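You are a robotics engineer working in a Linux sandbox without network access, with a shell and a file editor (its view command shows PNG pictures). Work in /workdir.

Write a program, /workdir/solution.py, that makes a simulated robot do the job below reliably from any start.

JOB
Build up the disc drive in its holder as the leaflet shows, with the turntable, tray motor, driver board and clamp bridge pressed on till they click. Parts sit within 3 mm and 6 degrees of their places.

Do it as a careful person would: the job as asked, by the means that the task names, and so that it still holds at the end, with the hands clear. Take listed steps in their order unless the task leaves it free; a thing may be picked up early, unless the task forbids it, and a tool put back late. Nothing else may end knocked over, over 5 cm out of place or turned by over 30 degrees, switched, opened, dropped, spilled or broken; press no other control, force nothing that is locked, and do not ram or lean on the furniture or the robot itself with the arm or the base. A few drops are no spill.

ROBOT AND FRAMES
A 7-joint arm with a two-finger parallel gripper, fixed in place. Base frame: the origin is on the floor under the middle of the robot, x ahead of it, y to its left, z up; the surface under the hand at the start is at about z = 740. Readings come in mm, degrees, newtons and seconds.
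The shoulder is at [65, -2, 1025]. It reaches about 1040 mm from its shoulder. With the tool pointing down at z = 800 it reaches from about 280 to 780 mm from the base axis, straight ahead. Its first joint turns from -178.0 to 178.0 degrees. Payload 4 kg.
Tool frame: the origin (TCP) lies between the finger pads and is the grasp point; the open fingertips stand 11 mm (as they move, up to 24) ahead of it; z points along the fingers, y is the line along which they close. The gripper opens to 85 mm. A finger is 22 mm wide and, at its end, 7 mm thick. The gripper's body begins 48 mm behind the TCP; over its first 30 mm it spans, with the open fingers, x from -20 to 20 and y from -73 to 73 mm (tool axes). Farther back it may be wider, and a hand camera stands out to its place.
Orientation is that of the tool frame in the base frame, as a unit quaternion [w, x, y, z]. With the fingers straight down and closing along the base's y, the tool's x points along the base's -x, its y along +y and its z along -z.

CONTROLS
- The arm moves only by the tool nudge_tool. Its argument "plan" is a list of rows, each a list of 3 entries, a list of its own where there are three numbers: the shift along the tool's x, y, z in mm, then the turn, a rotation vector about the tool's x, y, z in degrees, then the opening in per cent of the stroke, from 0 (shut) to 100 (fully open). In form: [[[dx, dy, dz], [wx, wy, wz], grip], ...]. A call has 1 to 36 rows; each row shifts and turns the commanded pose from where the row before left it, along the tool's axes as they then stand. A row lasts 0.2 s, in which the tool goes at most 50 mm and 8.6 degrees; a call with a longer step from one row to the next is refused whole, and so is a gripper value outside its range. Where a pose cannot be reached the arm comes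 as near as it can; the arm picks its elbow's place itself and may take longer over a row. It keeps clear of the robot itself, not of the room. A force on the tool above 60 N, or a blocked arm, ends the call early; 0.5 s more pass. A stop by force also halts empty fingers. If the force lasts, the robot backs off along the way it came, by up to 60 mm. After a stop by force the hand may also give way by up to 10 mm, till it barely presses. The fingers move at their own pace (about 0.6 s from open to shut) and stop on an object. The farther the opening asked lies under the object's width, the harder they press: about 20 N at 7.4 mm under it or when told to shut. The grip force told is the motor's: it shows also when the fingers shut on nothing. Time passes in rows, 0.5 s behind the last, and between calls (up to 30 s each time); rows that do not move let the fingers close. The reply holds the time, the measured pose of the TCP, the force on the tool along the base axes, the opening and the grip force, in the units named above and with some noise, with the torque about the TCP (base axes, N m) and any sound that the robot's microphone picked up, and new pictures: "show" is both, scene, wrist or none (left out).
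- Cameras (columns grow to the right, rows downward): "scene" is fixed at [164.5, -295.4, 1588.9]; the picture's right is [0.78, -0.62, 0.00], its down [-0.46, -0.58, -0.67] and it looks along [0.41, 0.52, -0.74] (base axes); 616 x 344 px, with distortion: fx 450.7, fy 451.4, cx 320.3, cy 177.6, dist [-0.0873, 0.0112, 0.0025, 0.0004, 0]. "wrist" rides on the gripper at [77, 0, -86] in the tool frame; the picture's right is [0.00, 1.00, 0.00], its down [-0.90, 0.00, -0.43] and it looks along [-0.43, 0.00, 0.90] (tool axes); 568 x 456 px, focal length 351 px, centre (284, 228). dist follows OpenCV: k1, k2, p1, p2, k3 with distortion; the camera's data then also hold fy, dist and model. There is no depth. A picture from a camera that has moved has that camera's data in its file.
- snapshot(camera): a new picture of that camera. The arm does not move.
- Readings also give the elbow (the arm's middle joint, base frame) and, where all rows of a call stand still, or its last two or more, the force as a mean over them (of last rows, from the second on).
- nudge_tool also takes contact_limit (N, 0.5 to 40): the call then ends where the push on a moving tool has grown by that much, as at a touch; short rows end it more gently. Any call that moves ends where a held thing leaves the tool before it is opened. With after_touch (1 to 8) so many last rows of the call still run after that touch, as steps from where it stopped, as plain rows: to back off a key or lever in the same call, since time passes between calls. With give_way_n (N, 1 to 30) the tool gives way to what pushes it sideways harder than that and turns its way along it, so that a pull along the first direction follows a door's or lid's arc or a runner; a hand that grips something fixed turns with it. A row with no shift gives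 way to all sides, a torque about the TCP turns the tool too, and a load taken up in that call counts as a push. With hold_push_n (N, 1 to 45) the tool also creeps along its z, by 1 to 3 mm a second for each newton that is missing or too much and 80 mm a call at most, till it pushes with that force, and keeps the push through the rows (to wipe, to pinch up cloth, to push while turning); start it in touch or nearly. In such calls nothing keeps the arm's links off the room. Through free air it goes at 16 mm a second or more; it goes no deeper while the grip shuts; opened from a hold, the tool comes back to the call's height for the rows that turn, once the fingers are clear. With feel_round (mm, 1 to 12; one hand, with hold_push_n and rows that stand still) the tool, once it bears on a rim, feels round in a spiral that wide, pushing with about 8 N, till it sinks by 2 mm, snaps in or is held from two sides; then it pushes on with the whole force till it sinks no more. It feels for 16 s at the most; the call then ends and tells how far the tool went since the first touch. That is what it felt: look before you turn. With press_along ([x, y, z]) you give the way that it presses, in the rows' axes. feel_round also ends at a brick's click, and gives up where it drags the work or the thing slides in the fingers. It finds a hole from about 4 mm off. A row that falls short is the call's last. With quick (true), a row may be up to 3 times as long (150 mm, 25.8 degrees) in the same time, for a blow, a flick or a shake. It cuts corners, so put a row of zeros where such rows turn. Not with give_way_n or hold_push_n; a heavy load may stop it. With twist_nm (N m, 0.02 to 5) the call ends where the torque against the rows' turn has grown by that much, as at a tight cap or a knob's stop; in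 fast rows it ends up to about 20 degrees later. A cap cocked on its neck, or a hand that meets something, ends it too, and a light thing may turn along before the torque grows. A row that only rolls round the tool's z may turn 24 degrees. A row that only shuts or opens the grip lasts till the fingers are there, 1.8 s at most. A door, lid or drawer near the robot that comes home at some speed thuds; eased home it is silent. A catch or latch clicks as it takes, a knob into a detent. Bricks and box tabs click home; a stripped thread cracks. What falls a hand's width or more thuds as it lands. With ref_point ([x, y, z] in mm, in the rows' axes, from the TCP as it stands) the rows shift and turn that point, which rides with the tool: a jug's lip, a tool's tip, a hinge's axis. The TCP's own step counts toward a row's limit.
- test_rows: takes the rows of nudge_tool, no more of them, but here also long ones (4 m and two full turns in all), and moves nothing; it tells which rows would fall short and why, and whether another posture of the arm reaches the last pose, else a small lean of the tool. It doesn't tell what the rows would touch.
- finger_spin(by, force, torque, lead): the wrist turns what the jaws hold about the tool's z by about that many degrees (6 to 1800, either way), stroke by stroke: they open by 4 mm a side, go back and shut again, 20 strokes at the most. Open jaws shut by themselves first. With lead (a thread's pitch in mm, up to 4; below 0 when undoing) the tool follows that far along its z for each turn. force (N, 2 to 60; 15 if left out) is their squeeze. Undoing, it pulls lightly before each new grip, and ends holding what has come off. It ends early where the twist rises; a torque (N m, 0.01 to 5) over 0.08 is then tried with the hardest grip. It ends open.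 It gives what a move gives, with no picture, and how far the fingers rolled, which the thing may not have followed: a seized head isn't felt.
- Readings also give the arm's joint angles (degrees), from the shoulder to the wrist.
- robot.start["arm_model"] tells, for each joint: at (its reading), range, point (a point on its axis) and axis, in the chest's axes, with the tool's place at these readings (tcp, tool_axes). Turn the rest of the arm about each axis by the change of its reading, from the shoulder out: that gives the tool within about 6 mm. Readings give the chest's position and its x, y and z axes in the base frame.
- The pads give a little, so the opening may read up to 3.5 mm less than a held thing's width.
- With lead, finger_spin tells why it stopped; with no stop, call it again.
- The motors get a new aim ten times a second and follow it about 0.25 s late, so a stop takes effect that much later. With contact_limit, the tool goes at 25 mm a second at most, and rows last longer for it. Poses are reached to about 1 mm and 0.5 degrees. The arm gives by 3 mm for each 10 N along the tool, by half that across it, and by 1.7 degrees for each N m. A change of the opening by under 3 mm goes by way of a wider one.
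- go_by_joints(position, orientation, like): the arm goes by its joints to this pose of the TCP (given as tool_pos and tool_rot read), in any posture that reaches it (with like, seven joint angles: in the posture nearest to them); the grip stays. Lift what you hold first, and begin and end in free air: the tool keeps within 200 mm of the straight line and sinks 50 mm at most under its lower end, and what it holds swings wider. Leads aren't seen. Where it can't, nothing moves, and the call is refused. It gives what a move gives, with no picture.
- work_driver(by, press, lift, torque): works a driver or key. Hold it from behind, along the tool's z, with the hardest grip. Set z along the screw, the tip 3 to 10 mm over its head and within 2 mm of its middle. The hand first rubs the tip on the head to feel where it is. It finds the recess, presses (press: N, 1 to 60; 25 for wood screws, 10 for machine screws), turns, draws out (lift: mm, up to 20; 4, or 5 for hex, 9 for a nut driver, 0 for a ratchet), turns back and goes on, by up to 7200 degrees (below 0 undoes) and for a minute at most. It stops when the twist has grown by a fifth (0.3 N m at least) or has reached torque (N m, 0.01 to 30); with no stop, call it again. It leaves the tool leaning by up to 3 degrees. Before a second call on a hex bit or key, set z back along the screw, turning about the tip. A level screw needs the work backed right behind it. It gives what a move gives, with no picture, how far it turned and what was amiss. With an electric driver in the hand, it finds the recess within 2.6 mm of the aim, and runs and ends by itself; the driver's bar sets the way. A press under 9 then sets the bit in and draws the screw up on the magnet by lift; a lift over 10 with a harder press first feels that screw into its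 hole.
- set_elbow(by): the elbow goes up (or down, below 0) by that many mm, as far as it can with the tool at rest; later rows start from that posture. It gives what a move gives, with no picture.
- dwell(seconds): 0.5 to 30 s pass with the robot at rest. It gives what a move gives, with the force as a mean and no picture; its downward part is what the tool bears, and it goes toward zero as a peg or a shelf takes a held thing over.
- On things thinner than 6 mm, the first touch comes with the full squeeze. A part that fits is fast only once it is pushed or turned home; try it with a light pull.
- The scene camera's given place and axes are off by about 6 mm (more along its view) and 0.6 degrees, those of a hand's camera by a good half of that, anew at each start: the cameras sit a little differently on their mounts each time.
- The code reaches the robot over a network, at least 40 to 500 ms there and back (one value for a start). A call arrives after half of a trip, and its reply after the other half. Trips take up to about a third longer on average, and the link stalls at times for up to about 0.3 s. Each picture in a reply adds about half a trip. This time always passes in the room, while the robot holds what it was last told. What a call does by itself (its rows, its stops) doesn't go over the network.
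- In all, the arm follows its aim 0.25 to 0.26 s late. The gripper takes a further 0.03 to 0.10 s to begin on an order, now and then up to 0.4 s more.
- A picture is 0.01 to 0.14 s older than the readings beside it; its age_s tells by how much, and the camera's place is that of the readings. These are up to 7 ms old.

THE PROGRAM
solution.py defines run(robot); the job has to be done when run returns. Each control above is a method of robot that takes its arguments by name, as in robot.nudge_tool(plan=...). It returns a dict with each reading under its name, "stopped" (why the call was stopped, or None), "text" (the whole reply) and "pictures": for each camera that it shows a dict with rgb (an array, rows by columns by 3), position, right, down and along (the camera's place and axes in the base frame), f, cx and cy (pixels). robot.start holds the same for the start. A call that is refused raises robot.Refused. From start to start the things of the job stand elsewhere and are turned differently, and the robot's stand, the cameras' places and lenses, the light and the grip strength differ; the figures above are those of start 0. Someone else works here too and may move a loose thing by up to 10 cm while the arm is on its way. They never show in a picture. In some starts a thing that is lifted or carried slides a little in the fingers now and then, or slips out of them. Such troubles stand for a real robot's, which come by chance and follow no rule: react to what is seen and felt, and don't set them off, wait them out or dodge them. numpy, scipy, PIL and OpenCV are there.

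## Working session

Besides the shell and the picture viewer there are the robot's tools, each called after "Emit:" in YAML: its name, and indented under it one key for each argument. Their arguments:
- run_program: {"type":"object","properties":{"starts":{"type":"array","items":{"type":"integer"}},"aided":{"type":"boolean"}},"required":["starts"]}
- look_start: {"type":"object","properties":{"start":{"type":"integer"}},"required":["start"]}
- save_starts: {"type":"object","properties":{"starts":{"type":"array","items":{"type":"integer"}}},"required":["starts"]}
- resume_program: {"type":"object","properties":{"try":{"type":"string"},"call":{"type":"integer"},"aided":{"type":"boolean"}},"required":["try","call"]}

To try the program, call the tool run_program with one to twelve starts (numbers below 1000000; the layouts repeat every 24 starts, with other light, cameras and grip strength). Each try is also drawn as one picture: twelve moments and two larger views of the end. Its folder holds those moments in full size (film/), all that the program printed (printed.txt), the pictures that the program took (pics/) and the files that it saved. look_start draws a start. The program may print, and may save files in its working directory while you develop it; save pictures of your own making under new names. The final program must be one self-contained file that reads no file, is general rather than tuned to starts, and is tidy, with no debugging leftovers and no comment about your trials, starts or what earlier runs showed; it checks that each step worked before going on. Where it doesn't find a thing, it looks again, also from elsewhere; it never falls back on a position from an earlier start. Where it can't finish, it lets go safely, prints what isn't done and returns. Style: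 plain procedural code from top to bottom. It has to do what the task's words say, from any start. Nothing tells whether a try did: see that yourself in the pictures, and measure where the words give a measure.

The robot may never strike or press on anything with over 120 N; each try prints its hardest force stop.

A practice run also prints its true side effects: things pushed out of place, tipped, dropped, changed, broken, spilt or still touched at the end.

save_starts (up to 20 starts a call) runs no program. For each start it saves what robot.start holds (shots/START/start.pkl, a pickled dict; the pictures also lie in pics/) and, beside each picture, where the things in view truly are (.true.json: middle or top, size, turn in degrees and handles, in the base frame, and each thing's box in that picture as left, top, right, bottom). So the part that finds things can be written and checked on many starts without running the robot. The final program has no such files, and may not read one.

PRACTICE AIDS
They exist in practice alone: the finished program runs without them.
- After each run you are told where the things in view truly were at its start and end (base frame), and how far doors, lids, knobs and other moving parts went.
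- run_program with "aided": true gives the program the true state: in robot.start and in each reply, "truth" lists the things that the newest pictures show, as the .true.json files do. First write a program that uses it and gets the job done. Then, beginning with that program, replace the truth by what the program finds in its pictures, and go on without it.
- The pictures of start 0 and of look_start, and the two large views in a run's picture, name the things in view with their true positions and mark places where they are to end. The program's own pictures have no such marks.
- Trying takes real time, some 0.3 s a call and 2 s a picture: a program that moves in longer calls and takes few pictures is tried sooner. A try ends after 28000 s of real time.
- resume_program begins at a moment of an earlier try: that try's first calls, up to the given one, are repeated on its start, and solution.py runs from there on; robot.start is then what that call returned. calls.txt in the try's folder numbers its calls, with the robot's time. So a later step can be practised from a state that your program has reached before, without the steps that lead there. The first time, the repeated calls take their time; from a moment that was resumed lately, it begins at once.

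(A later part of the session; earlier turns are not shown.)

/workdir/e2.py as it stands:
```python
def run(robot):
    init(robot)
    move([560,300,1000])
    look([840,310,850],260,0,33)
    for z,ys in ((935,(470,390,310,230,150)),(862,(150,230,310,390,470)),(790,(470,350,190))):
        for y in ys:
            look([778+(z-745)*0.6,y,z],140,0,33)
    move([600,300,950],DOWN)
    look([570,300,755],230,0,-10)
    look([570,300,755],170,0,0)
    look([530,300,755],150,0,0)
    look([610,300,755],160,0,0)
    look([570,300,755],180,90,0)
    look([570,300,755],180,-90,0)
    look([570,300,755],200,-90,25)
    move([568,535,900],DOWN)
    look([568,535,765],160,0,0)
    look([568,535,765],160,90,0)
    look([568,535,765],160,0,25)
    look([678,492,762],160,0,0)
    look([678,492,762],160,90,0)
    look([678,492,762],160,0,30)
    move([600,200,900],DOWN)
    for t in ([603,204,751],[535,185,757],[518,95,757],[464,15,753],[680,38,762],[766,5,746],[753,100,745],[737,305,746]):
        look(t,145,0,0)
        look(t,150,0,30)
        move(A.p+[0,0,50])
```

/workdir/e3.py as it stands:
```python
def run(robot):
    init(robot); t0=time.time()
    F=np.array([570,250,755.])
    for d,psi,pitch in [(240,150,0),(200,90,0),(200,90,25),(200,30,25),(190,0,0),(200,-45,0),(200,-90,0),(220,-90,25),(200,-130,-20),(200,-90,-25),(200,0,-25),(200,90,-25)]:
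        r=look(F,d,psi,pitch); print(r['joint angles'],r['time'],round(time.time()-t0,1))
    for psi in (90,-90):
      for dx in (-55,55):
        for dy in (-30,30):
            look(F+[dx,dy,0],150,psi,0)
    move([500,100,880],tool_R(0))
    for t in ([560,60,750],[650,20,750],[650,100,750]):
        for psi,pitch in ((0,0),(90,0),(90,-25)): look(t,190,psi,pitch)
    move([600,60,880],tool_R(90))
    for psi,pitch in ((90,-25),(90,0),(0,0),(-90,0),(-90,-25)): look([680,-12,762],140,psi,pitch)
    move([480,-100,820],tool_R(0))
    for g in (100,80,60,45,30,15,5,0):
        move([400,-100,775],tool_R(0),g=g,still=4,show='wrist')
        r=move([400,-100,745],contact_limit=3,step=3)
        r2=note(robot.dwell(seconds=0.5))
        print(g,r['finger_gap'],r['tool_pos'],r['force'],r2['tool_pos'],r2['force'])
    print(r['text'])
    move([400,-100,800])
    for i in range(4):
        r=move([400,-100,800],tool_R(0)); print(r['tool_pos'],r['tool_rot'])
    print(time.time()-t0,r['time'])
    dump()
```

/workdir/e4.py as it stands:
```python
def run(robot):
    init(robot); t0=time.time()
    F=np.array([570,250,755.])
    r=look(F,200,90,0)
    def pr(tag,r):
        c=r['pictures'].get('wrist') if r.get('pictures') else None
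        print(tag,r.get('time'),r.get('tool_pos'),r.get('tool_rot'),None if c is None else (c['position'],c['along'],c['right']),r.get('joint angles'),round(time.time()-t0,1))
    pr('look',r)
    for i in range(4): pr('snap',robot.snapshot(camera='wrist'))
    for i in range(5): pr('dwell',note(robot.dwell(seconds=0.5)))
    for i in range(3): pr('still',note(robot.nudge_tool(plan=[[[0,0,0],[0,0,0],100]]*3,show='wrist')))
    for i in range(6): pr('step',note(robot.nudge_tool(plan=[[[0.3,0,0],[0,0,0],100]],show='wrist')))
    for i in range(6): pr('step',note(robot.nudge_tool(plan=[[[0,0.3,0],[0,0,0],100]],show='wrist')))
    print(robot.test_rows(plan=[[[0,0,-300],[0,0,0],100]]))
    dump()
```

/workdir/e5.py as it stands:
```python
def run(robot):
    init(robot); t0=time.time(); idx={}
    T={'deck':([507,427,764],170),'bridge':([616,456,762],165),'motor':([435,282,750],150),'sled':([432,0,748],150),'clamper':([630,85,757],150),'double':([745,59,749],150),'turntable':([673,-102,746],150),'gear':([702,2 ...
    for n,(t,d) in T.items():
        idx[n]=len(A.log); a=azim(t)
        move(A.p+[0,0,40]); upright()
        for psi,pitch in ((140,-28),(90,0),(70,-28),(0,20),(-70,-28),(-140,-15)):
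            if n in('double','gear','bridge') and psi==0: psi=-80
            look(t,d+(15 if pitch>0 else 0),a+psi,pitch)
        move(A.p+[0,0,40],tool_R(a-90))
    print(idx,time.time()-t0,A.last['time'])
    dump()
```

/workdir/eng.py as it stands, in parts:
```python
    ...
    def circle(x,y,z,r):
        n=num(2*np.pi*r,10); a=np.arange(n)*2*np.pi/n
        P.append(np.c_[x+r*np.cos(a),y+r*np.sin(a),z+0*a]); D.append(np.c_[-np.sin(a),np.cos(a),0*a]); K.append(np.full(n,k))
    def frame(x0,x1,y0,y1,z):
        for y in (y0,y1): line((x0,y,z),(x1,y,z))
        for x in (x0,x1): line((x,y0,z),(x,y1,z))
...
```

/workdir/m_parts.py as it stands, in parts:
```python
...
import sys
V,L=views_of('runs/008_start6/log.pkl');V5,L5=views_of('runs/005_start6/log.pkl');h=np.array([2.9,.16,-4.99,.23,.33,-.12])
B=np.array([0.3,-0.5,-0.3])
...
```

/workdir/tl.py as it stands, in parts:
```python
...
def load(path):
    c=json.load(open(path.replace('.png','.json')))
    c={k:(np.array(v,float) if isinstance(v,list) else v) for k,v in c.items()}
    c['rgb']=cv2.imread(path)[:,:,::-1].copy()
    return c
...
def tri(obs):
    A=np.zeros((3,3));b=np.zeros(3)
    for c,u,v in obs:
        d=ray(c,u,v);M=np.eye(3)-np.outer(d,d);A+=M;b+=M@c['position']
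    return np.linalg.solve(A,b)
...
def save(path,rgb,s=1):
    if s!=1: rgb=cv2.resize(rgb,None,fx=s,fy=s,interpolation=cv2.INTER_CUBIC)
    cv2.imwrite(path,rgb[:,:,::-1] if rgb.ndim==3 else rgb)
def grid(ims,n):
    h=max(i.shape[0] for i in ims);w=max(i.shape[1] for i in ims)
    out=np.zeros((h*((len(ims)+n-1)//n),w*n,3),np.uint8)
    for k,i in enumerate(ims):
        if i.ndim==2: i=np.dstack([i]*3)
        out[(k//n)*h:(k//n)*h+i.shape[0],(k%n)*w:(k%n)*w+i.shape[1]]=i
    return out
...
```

View /workdir/v/a.png

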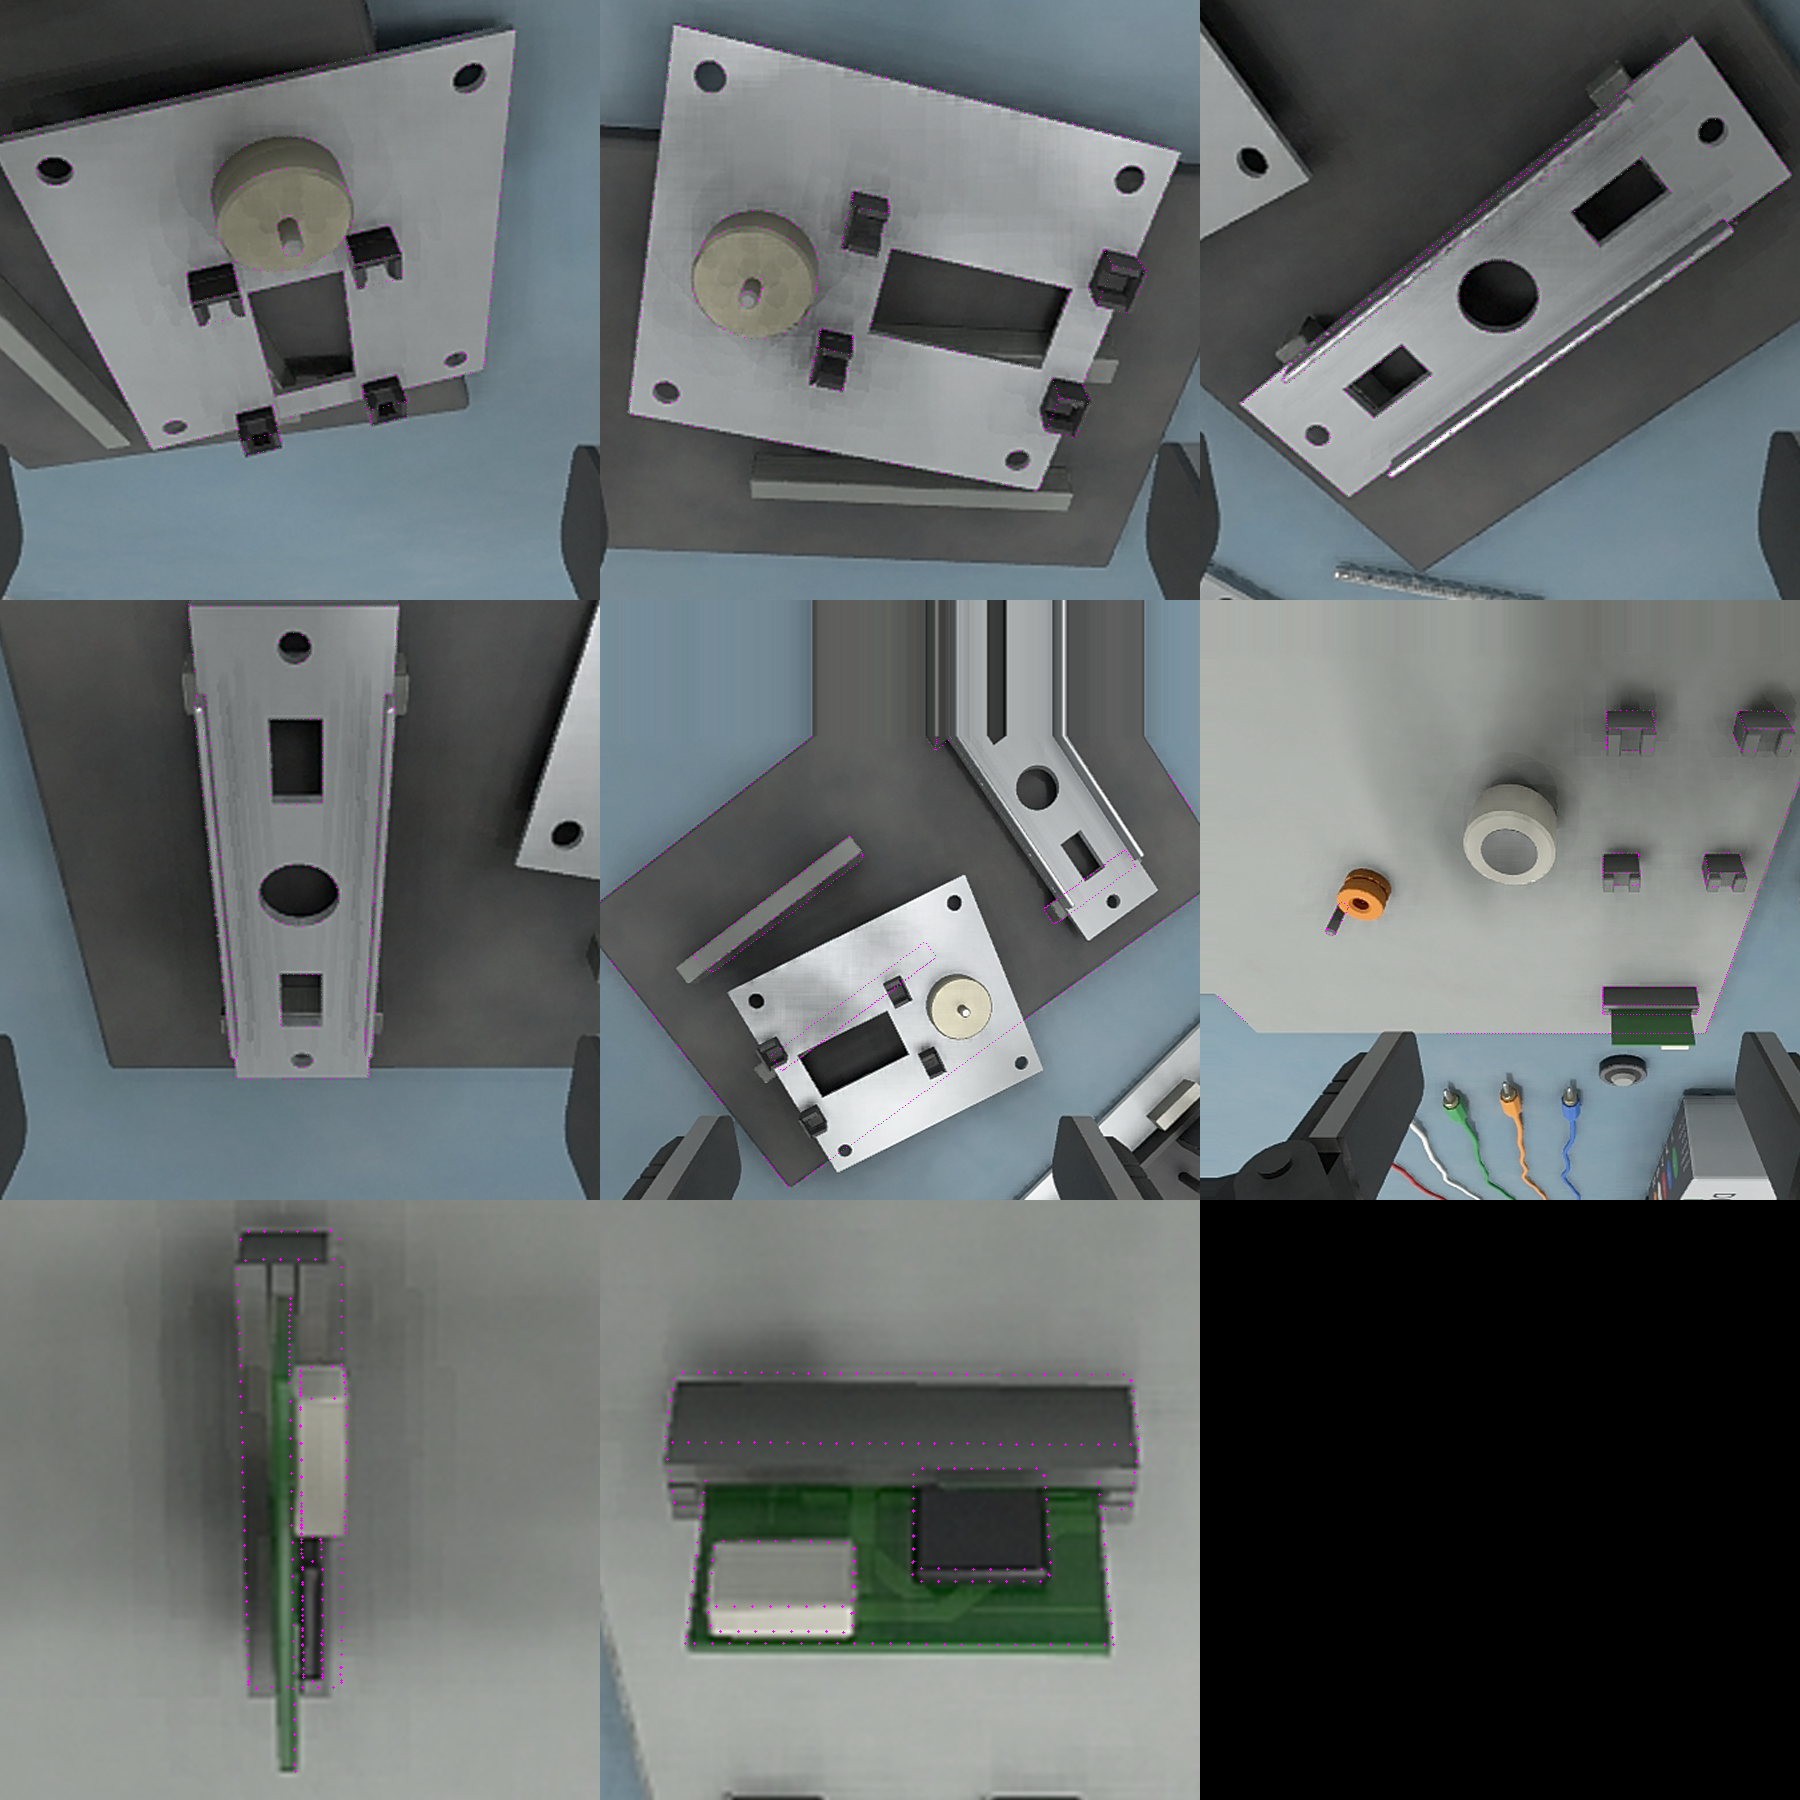

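```bash
cd /workdir
mkdir -p src old; mv e1.py e2.py e3.py e4.py e5.py ba.py old/
cat > src/1_geometry.py <<'EOF'
"""Builds up the disc drive in its holder, in the order of the leaflet.

Every part is described by a few boxes and cylinders. These models are fitted to the edges in the
hand camera's pictures: to find the parts, to see how one sits in the fingers, and to check it in
its seat. Lengths are in mm, angles in degrees, poses are 4 x 4 matrices in the base frame.
"""
from types import SimpleNamespace as Record

import cv2
import numpy as np
from scipy.spatial.transform import Rotation

inv = np.linalg.inv
norm = np.linalg.norm


# ---------------------------------------------------------------- geometry

def rot(x=0.0, y=0.0, z=0.0):
    """Rotation matrix of a rotation vector."""
    return cv2.Rodrigues(np.radians([x, y, z]))[0]


def rotvec(R):
    return Rotation.from_matrix(R).as_rotvec(degrees=True)


def pose(p=(0, 0, 0), R=np.eye(3)):
    T = np.eye(4)
    T[:3, :3], T[:3, 3] = R, p
    return T


def apply(T, points):
    return np.asarray(points, float) @ T[:3, :3].T + T[:3, 3]


def shifted(T, by):
    return pose(by) @ T


def unit(v):
    return v / np.maximum(norm(v, axis=-1, keepdims=True), 1e-9)


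def wrap(angle):
    return (angle + 180) % 360 - 180


def heading(v):
    return np.degrees(np.arctan2(v[1], v[0]))


def angle_between(a, b):
    return np.degrees(np.arccos(np.clip(unit(a) @ unit(b), -1, 1)))


def turn_onto(a, b):
    """The smallest rotation vector that takes direction a to direction b."""
    return unit(np.cross(a, b)) * angle_between(a, b)


UP = np.array([0.0, 0.0, 1.0])
DOWNWARD = rot(x=180)


# ---------------------------------------------------------------- models of boxes and cylinders

def box(x, y, size_x, size_y, z0, z1, colour=None):
    return Record(form='box', low=np.array([x - size_x / 2, y - size_y / 2, z0]),
                  high=np.array([x + size_x / 2, y + size_y / 2, z1]), colour=colour)


def cylinder(x, y, radius, z0, z1, colour=None, top_radius=None):
    return Record(form='cylinder', x=x, y=y, z0=z0, z1=z1, r0=radius, r1=top_radius or radius, colour=colour)


def disc(x, y, radius, z, colour=None):
    """A round hole or mark in a level face."""
    return cylinder(x, y, radius, z - 0.02, z + 0.02, colour)


def patch(x, y, size_x, size_y, z, colour=None):
    """A square hole or mark in a level face."""
    return box(x, y, size_x, size_y, z - 0.02, z + 0.02, colour)


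def make_model(shapes, step):
    """Points along the shapes' edges, `step` apart, and the shapes as arrays for ray casting."""
    points, tangents, flanks = [], [], []
    boxes = [s for s in shapes if s.form == 'box']
    cylinders = [s for s in shapes if s.form == 'cylinder']
    for s in boxes:
        size = s.high - s.low
        for axis in np.flatnonzero(size > 0.1):
            n = max(1, round(size[axis] / step))
            along = np.outer((np.arange(n) + 0.5) / n, np.eye(3)[axis])
            for corner in np.ndindex(2, 2, 2):
                if corner[axis] == 0 and (corner[2] or size[2] > 0.1):
                    points.append(s.low + (along + corner) * size)
                    tangents.append(np.tile(np.eye(3)[axis], (n, 1)))
    for s in cylinders:
        height = s.z1 - s.z0
        for z, r in [(s.z1, s.r1), (s.z0, s.r0)][:2 if height > 0.1 else 1]:
            a = np.linspace(0, 2 * np.pi, max(8, round(2 * np.pi * r / step)), endpoint=False)
            points.append(np.c_[s.x + r * np.cos(a), s.y + r * np.sin(a), z + 0 * a])
            tangents.append(np.c_[-np.sin(a), np.cos(a), 0 * a])
        n = round(height / step)
        for t in (np.arange(n) + 0.5) / max(n, 1):
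            flanks.append((s.x, s.y, s.z0 + t * height, s.r0 + t * (s.r1 - s.r0), (s.r1 - s.r0) / height))
    points = np.vstack(points)
    low, high = points.min(0), points.max(0)
    return Record(points=points, tangents=np.vstack(tangents), flanks=np.reshape(flanks, (-1, 5)),
                  boxes=np.reshape([(s.low, s.high) for s in boxes], (-1, 2, 3)),
                  cylinders=np.reshape([(s.x, s.y, s.z0, s.z1, min(s.r0, s.r1)) for s in cylinders], (-1, 5)),
                  colours=[s.colour for s in boxes + cylinders], middle=(low + high) / 2,
                  corners=low + np.array(list(np.ndindex(2, 2, 2))) * (high - low))


def cast(model, origins, directions, shrink=0.0):
    """For each ray and shape: how far along the ray the shape begins (inf if it is missed)."""
    o, d = np.broadcast_arrays(origins, np.where(abs(directions) < 1e-7, 1e-7, directions))
    o, d = o[:, None], d[:, None]
    a, b = (model.boxes[:, 0] + shrink - o) / d, (model.boxes[:, 1] - shrink - o) / d
    enter, leave = np.minimum(a, b).max(2), np.maximum(a, b).min(2)
    leave[:, (model.boxes[:, 1] - model.boxes[:, 0]).min(1) < 2 * shrink] = -1
    x, y, z0, z1, r = model.cylinders.T
    a, b = (z0 + shrink - o[..., 2]) / d[..., 2], (z1 - shrink - o[..., 2]) / d[..., 2]
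    dx, dy, ox, oy = d[..., 0], d[..., 1], o[..., 0] - x, o[..., 1] - y
    square = dx ** 2 + dy ** 2
    nearest = -(ox * dx + oy * dy) / square
    spare = (r - shrink) ** 2 - (ox * dy - oy * dx) ** 2 / square
    half = np.sqrt(np.maximum(spare, 0) / square)
    enter = np.c_[enter, np.maximum(np.minimum(a, b), nearest - half)]
    leave = np.c_[leave, np.where(z1 - z0 < 2 * shrink, -1, np.minimum(np.maximum(a, b), nearest + half))]
    return np.where((enter < leave) & (leave > 0), np.maximum(enter, 0), np.inf)


def blocked(model, points, eye, shrink=0.12):
    """Which points the model hides from an eye (all in the model's frame)."""
    return (cast(model, points, eye - points, shrink) < 1).any(1)


def outline(model, eye):
    """The model's edge points and tangents, with its cylinders' contours as seen from an eye."""
    centre, radius, slope = model.flanks[:, :3], model.flanks[:, 3:4], model.flanks[:, 4:]
    to_eye = eye - centre
    cosine = (radius + slope * to_eye[:, 2:])[:, 0] / np.maximum(np.hypot(to_eye[:, 0], to_eye[:, 1]), 1e-6)
    real = abs(cosine) < 0.97
    points, tangents = [model.points], [model.tangents]
    for side in (1, -1):
        a = np.arctan2(to_eye[:, 1], to_eye[:, 0]) + side * np.arccos(np.clip(cosine, -1, 1))
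        outward = np.c_[np.cos(a), np.sin(a), 0 * a]
        points.append((centre + outward * radius)[real])
        tangents.append((outward * slope + UP)[real])
    return np.vstack(points), np.vstack(tangents)


EOF
cat > src/2_models.py <<'EOF'
# ---------------------------------------------------------------- the things of the job
# Each thing's z points up and its y away from the drive's gear end, as it sits in the drive.

SIDES = (-1, 1)


def pin(x, y, radius, z0, z1):
    return [cylinder(x, y, radius, z0, z1 - 2), cylinder(x, y, radius, z1 - 2, z1, top_radius=radius / 2)]


def frame_shapes():
    """The drive frame in its holder; z = 0 is the frame's floor."""
    shapes = [box(0, 0, 163, 185, -8, -2.9), box(-47, -58, 7.2, 41.5, 0, 8.1, 'white'), disc(-19.25, -58, 13.2, 2.3)]
    shapes += pin(3, -58, 1.9, 0, 21.1) + pin(30, -58, 2.35, 0, 14.1)
    for a in SIDES:
        shapes += [box(a * 60.6, 0, 2.8, 168, 0, 9, 'black'), box(0, a * 82.6, 124, 2.8, 0, 9, 'black'),
                   box(a * 54, -4, 9.7, 13.9, 0, 38.9, 'black'),
                   box(a * 66.6, 0, 5.6, 24, -2.9, 6.1, 'white'), box(0, a * 88.6, 16, 5.6, -2.9, 6.1, 'white')]
        shapes += pin(a * 54, -4, 2.4, 38.9, 46.9) + pin(a * 38, -20, 2.4, 0, 20.1) + pin(a * 38, 68, 2.4, 0, 20.1)
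        for b in SIDES:
            shapes += [box(a * 66.6, b * 77.9, 5.6, 27, -2.9, 6.1, 'white'), disc(a * 75.9, b * 54.4, 4, -2.2),
                       box(a * 54.4, b * 88.6, 16, 5.6, -2.9, 6.1, 'white')]
    return shapes


def deck_shapes():
    shapes = [box(0, 0, 92.2, 104.1, 0, 2, 'metal'), patch(0, 20, 21.8, 41.8, 2),
              cylinder(0, -28, 13, 2, 11, 'olive'), cylinder(0, -28, 1.9, 11, 18)]
    for a in SIDES:
        shapes += [disc(a * 38, b * 44, 3, 2) for b in SIDES]
        shapes += [box(a * 17, y, 9.9, 7.6, 2, 10.8, 'black') for y in (-8, 48)]
    return shapes


def bridge_shapes():
    shapes = [box(0, 0, 122.3, 34.1, 0, 3, 'metal'), disc(0, 0, 8.5, 3)]
    for a in SIDES:
        shapes += [disc(a * 54, 0, 2.7, 3), patch(a * 32, 0, 17.9, 9.8, 3), box(0, a * 16.3, 92, 1.5, 3, 8.7, 'metal')]
    return shapes


def damper_shapes(colour):
    return [cylinder(0, 0, 7.3, 0, 10.9, colour), disc(0, 0, 2.65, 10.9), disc(0, 0, 2.65, 0)]


def kind(name, shapes, step, holds=(), turns=(0,), reversible=False):
    """A kind of thing. turns: turns about its z that leave it the same; reversible: either end up."""
    return Record(name=name, model=make_model(shapes, step), holds=holds, turns=turns, reversible=reversible)


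def hold(at, width, depths, angles, pitch=0):
    """A way to grip: the point between the pads, the width there, how far the fingertips go past that
    point, the headings of the tool's x in the thing's frame, and the tool's pitch to the thing's z."""
    return Record(at=np.array(at, float), width=width, depths=depths, angles=angles, pitch=pitch)


ROUND = tuple(range(0, 360, 10))
ALONG_X, ALONG_Y = (90, 270), (0, 180)

FRAME = kind('drive frame', frame_shapes(), 3.0)
GREY_BOARD = kind('grey parts board', [box(0, 0, 188, 238, -8, 0, 'grey'), cylinder(0, -35, 1.7, 0, 13.5),
                                       box(55, 85, 7.7, 43, 0, 10.6)]
                  + [box(x, y, 5.7, 12, 0, 10) for x in (-68.3, -22.3) for y in (68.3, 102.3)], 3.0)
DARK_BOARD = kind('dark parts board', [box(0, 0, 149, 239, -8, 0, 'black')]
                  + [box(a * 44, 64, 7.8, 37.5, 0, 9.8) for a in SIDES]
                  + [box(a * 26, -50, 7.8, 90, 0, 9.8) for a in SIDES], 4.0)

DAMPER_HOLDS = [hold((0, 0, 5.45), 14.6, (4, 2.5, 1), ROUND)]
ORANGE_DAMPER = kind('orange damper', damper_shapes('orange'), 1.0, DAMPER_HOLDS, ROUND, True)
BLUE_DAMPER = kind('blue damper', damper_shapes('blue'), 1.0, DAMPER_HOLDS, ROUND, True)
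DECK = kind('motor deck', deck_shapes(), 2.0, [hold((0, -28, 6.5), 26, (3.3, 2.3), ROUND)])
ROD = kind('guide rod', [cylinder(0, 0, 2, 0, 60, 'metal')], 1.2,
           [hold((0, 0, 30), 4, (1.6, 1.1), ROUND, 90)], ROUND, True)
SLED = kind('laser sled', [box(0, 0, 29.4, 21.5, 0, 5.9, 'metal'), box(0, 0, 45.8, 21.6, 5.9, 11.6, 'metal'),
                           box(0, -2.5, 17.4, 13.4, 11.6, 14.9, 'black'), patch(0, 8, 40.3, 5.8, 11.6, 'orange'),
                           disc(0, -3.5, 3, 14.9, 'blue')], 1.3,
            [hold((0, 0, 8.7), 21.6, (5, 3), ALONG_Y), hold((0, 0, 8.7), 45.8, (2.3,), ALONG_X)])
TURNTABLE = kind('turntable', [cylinder(0, 0, 14.6, 0, 7.6, 'black'), disc(0, 0, 11.5, 7.6, 'black'),
                               cylinder(0, 0, 7.5, 7.6, 11.7, 'grey', 5.5)], 1.3,
                 [hold((0, 0, 3.8), 29.2, (2.6, 1.4), ROUND)], ROUND)
LARGE_GEAR = kind('large gear', [cylinder(0, 0, 20, 0, 7, 'white'), cylinder(0, 0, 6.8, 7, 11.8, 'white'),
                                 disc(0, 0, 2.75, 11.8), disc(0, 0, 2.75, 0)], 1.3,
                  [hold((0, 0, 9.4), 13.6, (1.6,), ROUND), hold((0, 0, 3.5), 38, (2.3, 1.2), ROUND)], ROUND)
TRAY_MOTOR = kind('tray motor', [cylinder(0, 0, 11.9, 0, 11, 'olive'), cylinder(0, 0, 4.85, 13.3, 19.1, 'yellow')],
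                  1.1, [hold((0, 0, 5.5), 23.8, (2, 0.5), ROUND)], ROUND)
DOUBLE_GEAR = kind('double gear', [cylinder(0, 0, 6.9, 0, 13, 'yellow'), cylinder(0, 0, 18, 13, 19.1, 'yellow'),
                                   disc(0, 0, 2.1, 19.1), disc(0, 0, 2.1, 0)], 1.3,
                   [hold((0, 0, 16), 34, (4, 2.5), ROUND)], ROUND)
DRIVER_BOARD = kind('driver board', [box(0, 0, 1.6, 36.2, 0, 28, 'green'), box(2.9, 10, 4.2, 12, 20.5, 27.3, 'white'),
                                     box(1.9, -7, 2.2, 12, 10.5, 22, 'black')], 1.2,
                    [hold((0, 0, 21), 36, (6,), ALONG_Y)])
BRIDGE = kind('clamp bridge', bridge_shapes(), 2.0, [hold((0, 0, 4.3), 34, (5.5, 4), ALONG_Y)], (0, 180))
CLAMPER = kind('disc clamper', [cylinder(0, 0, 7.3, 0, 5, 'white'), cylinder(0, 0, 13, 5, 18.1, 'white'),
                                cylinder(0, 0, 13, 18.1, 19.1, 'white', 12), disc(0, 0, 8, 19.1, 'metal')], 1.2,
               [hold((0, 0, 12), 26, (5, 3), ROUND)], ROUND)


def step(thing, seat, entry, clicks=False):
    """A step of the leaflet: the seat in the frame, and how far over the seat the part first engages."""
    return Record(kind=thing, seat=seat, entry=entry, clicks=clicks)


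STEPS = [step(BLUE_DAMPER, pose((-38, 68, 0)), 20), step(BLUE_DAMPER, pose((38, 68, 0)), 20),
         step(ORANGE_DAMPER, pose((-38, -20, 0)), 20), step(ORANGE_DAMPER, pose((38, -20, 0)), 20),
         step(DECK, pose((0, 24, 11)), 9),
         step(ROD, pose((-17, 14, 19), rot(x=-90)), 5), step(ROD, pose((17, 14, 19), rot(x=-90)), 5),
         step(SLED, pose((0, 44, 15)), 6),
         step(TURNTABLE, pose((0, -4, 23)), 6, True),
         step(LARGE_GEAR, pose((30, -58, 0)), 14), step(TRAY_MOTOR, pose((-19.25, -58, 0)), 2.5, True),
         step(DOUBLE_GEAR, pose((3, -58, 0)), 21),
         step(DRIVER_BOARD, pose((-47, -58, 0)), 8, True),
         step(BRIDGE, pose((0, -4, 39)), 8, True),
         step(CLAMPER, pose((0, -4, 37)), 5)]


# ---------------------------------------------------------------- the hand

STROKE = 85.0
PAD_THICKNESS = 6.7
CAMERA_IN_TOOL = pose((77, 0, -86), rot(y=-25.5) @ rot(z=90))


def fingertip(gap):
    """How far the fingertips stand ahead of the TCP at this opening."""
    return float(np.interp(gap, [0, 12, 25, 38, 51, 68, 85], [24.1, 24.2, 23.9, 22.8, 20.8, 16.6, 11]))


def finger_shapes(gap, inner_gap=None):
    """Pads and links at an opening; with inner_gap, the pads sweep on to that one."""
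    inner_gap = gap if inner_gap is None else inner_gap
    tip, outer = fingertip(gap), gap / 2 + PAD_THICKNESS
    shapes = []
    for a in SIDES:
        shapes += [box(0, a * (outer + inner_gap / 2) / 2, 22, outer - inner_gap / 2, tip - 37.5, fingertip(inner_gap)),
                   box(0, a * (outer + 3.5), 16, 7, tip - 37.5, tip - 16),
                   box(0, a * (gap / 2 + 13), 36, 25, tip - 70, tip - 35),
                   box(0, a * (gap / 4 + 36), 26, 28, -70, tip - 46)]
    return shapes


BODY_SHAPES = [box(0, 0, 40, 146, -78, -48), box(0, 0, 150, 100, -200, -78), box(77, 0, 48, 48, -125, -68),
               box(0, 0, 100, 100, -360, -200)]


EOF
cat > src/3_fit.py <<'EOF'
# ---------------------------------------------------------------- fitting models to pictures

state = Record()


def camera_pose(view):
    return shifted(view.given, -state.offset) @ state.mount


def pixels(view, points):
    """Where points given in the camera's frame appear."""
    return view.centre + view.focal * points[..., :2] / np.maximum(points[..., 2:], 1)


def project(view, points):
    return pixels(view, apply(inv(camera_pose(view)), points))


def rays(view, uv):
    """Directions in the base frame of the rays through pixels."""
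    flat = (np.asarray(uv, float) - view.centre) / view.focal
    return np.concatenate([flat, np.ones_like(flat[..., :1])], -1) @ camera_pose(view)[:3, :3].T


def on_level(view, uv, z):
    """The points at height z that pixels show."""
    eye, d = camera_pose(view)[:3, 3], rays(view, uv)
    return eye + d * (z - eye[2]) / np.minimum(d[..., 2:], -0.05)


def sample(image, uv, border=cv2.BORDER_REPLICATE):
    uv = uv.astype(np.float32)
    return cv2.remap(image, uv[..., 0], uv[..., 1], cv2.INTER_LINEAR, borderMode=border)


def is_clear(view, uv):
    """Which pixels lie inside the picture and are not covered by the hand."""
    height, width = view.clear.shape
    ij = np.clip(np.round(uv), 0, [width - 1, height - 1]).astype(int)
    return view.clear[ij[..., 1], ij[..., 0]] > 0


def make_view(picture, gap, holding=False):
    """A picture of the hand camera, with a mask of what the fingers leave in sight."""
    u, _, vt = np.linalg.svd(np.array([picture['right'], picture['down'], picture['along']]).T)
    view = Record(given=pose(picture['position'], u @ vt), focal=picture['f'], gap=gap,
                  centre=np.array([picture['cx'], picture['cy']]) - 0.5,
                  image=cv2.GaussianBlur(picture['rgb'].astype(np.float32), (0, 0), 0.6))
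    view.clear = np.pad(np.ones(np.subtract(view.image.shape[:2], 6), np.uint8), 3)
    to_camera = inv(CAMERA_IN_TOOL @ state.mount)
    for s in finger_shapes(gap + 1.0 * holding):
        corners = s.low + np.array(list(np.ndindex(2, 2, 2))) * (s.high - s.low)
        if holding and s.high[2] > fingertip(gap) - 1:
            corners[:, 0] = s.high[0]
        hull = cv2.convexHull(np.round(pixels(view, apply(to_camera, corners))).astype(np.int32))
        cv2.fillConvexPoly(view.clear, hull, 0)
        cv2.polylines(view.clear, [hull], True, 0, 1 if holding else state.hand_margin)
    return view


def visible_edges(model, T, view, covers=()):
    """The edge points that a view shows: in the camera's frame, as pixels, and their normals in the picture."""
    camera = camera_pose(view)
    M = inv(camera) @ T
    eye = inv(M)[:3, 3]
    points, tangents = outline(model, eye)
    seen = apply(M, points)
    uv = pixels(view, seen)
    along = pixels(view, seen + 0.1 * tangents @ M[:3, :3].T) - uv
    i = np.flatnonzero(is_clear(view, uv) & (seen[:, 2] > 20) & (norm(along, axis=1) * seen[:, 2] > 0.03 * view.focal))
    i = i[~blocked(model, points[i], eye)]
    for thing in covers:
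        back = inv(thing.T)
        i = i[~blocked(thing.kind.model, apply(back @ T, points[i]), apply(back, camera[:3, 3]), 0.4)]
    along = unit(along[i])
    return seen[i], uv[i], np.c_[-along[:, 1], along[:, 0]]


def find_edges(view, uv, normals, reach):
    """Looks along each normal for a strong, near edge: its distance in pixels and its weight (0 to 1)."""
    s = np.arange(-np.ceil(reach) - 1, np.ceil(reach) + 1.01, 0.5)
    line = uv[:, None] + s[:, None] * normals[:, None]
    across = np.c_[normals[:, 1], -normals[:, 0]][:, None]
    profile = sum(sample(view.image, line + k * across) for k in (-1, 0, 1)) / 3
    slope = norm(profile[:, 2:] - profile[:, :-2], axis=2)
    contrast = slope / np.sqrt(profile[:, 1:-1].mean(2) + 10)
    weight = contrast ** 2 / (contrast ** 2 + 0.36)
    peak = (slope[:, 1:-1] >= slope[:, :-2]) & (slope[:, 1:-1] > slope[:, 2:])
    merit = peak * (weight * np.sqrt(np.minimum(contrast, 4)))[:, 1:-1] * np.exp(-(s[2:-2] / reach) ** 2)
    row, j = np.arange(len(uv)), merit.argmax(1)
    a, b, c = slope[row, j], slope[row, j + 1], slope[row, j + 2]
    found = peak[row, j]
    distance = s[j + 2] + 0.25 * (a - c) / np.minimum(a - 2 * b + c, -1e-6)
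    return np.where(found, distance, reach), found * weight[row, j + 1]


def fit(model, T, views, reaches, slack=(20, 20, 20, 40, 40, 40), axes=None, covers=(), calibrate=False):
    """Moves a model until its edges lie on those in the views; gives the new pose.

    reaches: how many pixels to search in each round. slack: how far the pose may be off, as shifts along
    and turns about the axes of the pose `axes`. With calibrate, the camera's mount is fitted as well.
    """
    axes = pose(apply(T, model.middle)) if axes is None else axes
    stiffness = np.r_[1 / np.square(slack), np.full(6, 0.02 if calibrate else 1e12)]
    moved = np.zeros(12)
    degree = np.pi / 180
    for reach in reaches:
        A, b = np.diag(stiffness), -stiffness * moved
        for view in views:
            seen, uv, normals = visible_edges(model, T, view, covers)
            if len(seen) < 6:
                continue
            distance, weight = find_edges(view, uv, normals, reach)
            weight = weight / (1 + (distance / max(reach / 2.5, 0.6)) ** 2) ** 2
            pull = view.focal / seen[:, 2:] * np.c_[normals, -(normals * seen[:, :2]).sum(1) / seen[:, 2]]
            M = inv(axes) @ camera_pose(view)
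            turned = pull @ M[:3, :3].T
            J = np.c_[turned, degree * np.cross(apply(M, seen), turned), -pull, -degree * np.cross(seen, pull)]
            A += J.T @ (J * weight[:, None])
            b += J.T @ (weight * distance)
        change = np.linalg.solve(A, b)
        moved += change
        T = axes @ pose(change[:3], rot(*change[3:6])) @ inv(axes) @ T
        if calibrate:
            state.mount = state.mount @ pose(change[6:9], rot(*change[9:]))
    return T


def edge_support(model, T, view, covers=()):
    """The share of the model's edges that a view confirms, and how many edge points it shows."""
    _, uv, normals = visible_edges(model, T, view, covers)
    if len(uv) < 6:
        return 0.0, 0
    distance, weight = find_edges(view, uv, normals, 1.5)
    return float(np.mean(weight * np.exp(-0.5 * (distance / 0.8) ** 2))), len(uv)


EOF
cat > dv.py <<'EOF'
"""dev helpers: loads src/*.py into this namespace"""
import glob,pickle,json,time,sys,os
from tl import grid,save
for _f in sorted(glob.glob('/workdir/src/[0-9]*.py')): exec(compile(open(_f).read(),_f,'exec'))
np.set_printoptions(precision=2,suppress=True,linewidth=160)
def reset(h=None):
    state.offset=np.zeros(3); state.mount=np.eye(4) if h is None else pose(h[:3],rot(*h[3:])); state.hand_margin=12
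def mount6(): return np.r_[state.mount[:3,3],rotvec(state.mount[:3,:3])]
def desc(T): return '(%.2f %.2f %.2f yaw %.1f tilt %.1f)'%(*T[:3,3],heading(T[:3,0]),angle_between(T[:3,2],UP))
def show(view,items=(),s=3,at=None,size=120,gam=0.7,mask=False):
    im=(255*(view.image/255.)**gam).astype(np.uint8)
    if mask: im[view.clear==0,0]=160
    im=cv2.resize(im,None,fx=s,fy=s,interpolation=cv2.INTER_CUBIC)
    for k,(m,T) in enumerate(items):
        for u in visible_edges(m,T,view)[1]: cv2.circle(im,tuple(np.round((u+0.5)*s-0.5).astype(int)),1 if s>2.5 else 0,[(255,0,255),(0,255,0),(255,255,0)][k%3] if len(items)<4 else (255,0,255),-1)
    if at is not None:
        c=(project(view,at)+0.5)*s
        im=cv2.getRectSubPix(im,(int(size*s)//2*2+1,int(size*s)//2*2+1),(float(round(c[0])),float(round(c[1]))))
    return im
EOF
cat > t1.py <<'EOF'
from dv import *
L=pickle.load(open('runs/005_start6/log.pkl','rb'))
reset();V=[make_view(r['cam'],r['finger_gap']) for r in L]
for sub in (range(1,21),(2,7,5),(3,7,12),(2,8,10),(1,3,7,11),(2,5,7),(3,10,12,8),(2,6,8)):
    reset();t=time.time()
    T=fit(FRAME.model,pose([572,248,748],rot(z=-89)),[V[i] for i in sub],(12,9,7,5,4,3,2,2,1.5,1.5),calibrate=True,slack=(20,20,20,0.02,0.02,20))
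    print(sub,mount6(),desc(T),np.round([edge_support(FRAME.model,T,V[i])[0] for i in sub][:4],2),round(time.time()-t,1))
reset(np.array([2.9,.16,-4.99,.23,.33,-.12]));state.hand_margin=5
V=[make_view(r['cam'],r['finger_gap'],k in(40,39)) for k,r in enumerate(L)]
T=fit(DRIVER_BOARD.model,pose([680.3,-10.5,747.7],rot(z=-90)),V[30:35],(3,2,2,2,1.5),covers=[Record(kind=GREY_BOARD,T=pose([595.14,44.29,747.7],rot(z=-90)))]);print(desc(T))
save('v/a.png',grid([show(V[i],s=1,mask=True,gam=0.5)[200:] for i in (35,37,39,40)]+[show(V[i],[(DRIVER_BOARD.model,T)],4,T[:3,3]+[0,0,14],110) for i in (32,34)],2))
EOF
python3 t1.py
```

```text
range(1, 21) [ 1.33  0.21 -1.71  0.13 -0.05 -0.12] (571.92 248.74 747.88 yaw -89.4 tilt 0.1) [0.34 0.38 0.36 0.24] 8.2
(2, 7, 5) [-18.47   0.1   -3.32  -0.56   5.45 -11.97] (571.75 249.29 750.39 yaw -76.5 tilt 0.0) [0.42 0.49 0.29] 1.5
(3, 7, 12) [ 1.44 -1.4  -1.46 -0.18 -0.07  0.11] (571.76 248.90 747.40 yaw -90.2 tilt 0.0) [0.41 0.47 0.48] 1.4
(2, 8, 10) [ 1.81 -1.37 -1.95 -0.21 -0.13 -0.16] (572.12 249.24 747.72 yaw -89.9 tilt 0.0) [0.47 0.53 0.47] 1.5
(1, 3, 7, 11) [-2.58  1.34 -1.21  0.37  1.03 -2.21] (571.37 248.63 748.11 yaw -86.9 tilt 0.0) [0.41 0.31 0.38 0.32] 1.9
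(2, 5, 7) [-18.47   0.1   -3.32  -0.56   5.45 -11.97] (571.75 249.29 750.39 yaw -76.5 tilt 0.0) [0.42 0.29 0.49] 1.3
(3, 10, 12, 8) [ 1.29 -0.92 -1.68 -0.03  0.04 -0.12] (571.93 248.93 747.46 yaw -90.0 tilt 0.0) [0.41 0.48 0.48 0.52] 1.5
(2, 6, 8) [ 0.58 -3.02 -0.74 -0.61  0.01  3.46] (572.07 248.82 747.18 yaw -93.2 tilt 0.0) [0.43 0.35 0.45] 1.2
(680.41 -11.01 747.77 yaw -90.0 tilt 0.3)
```

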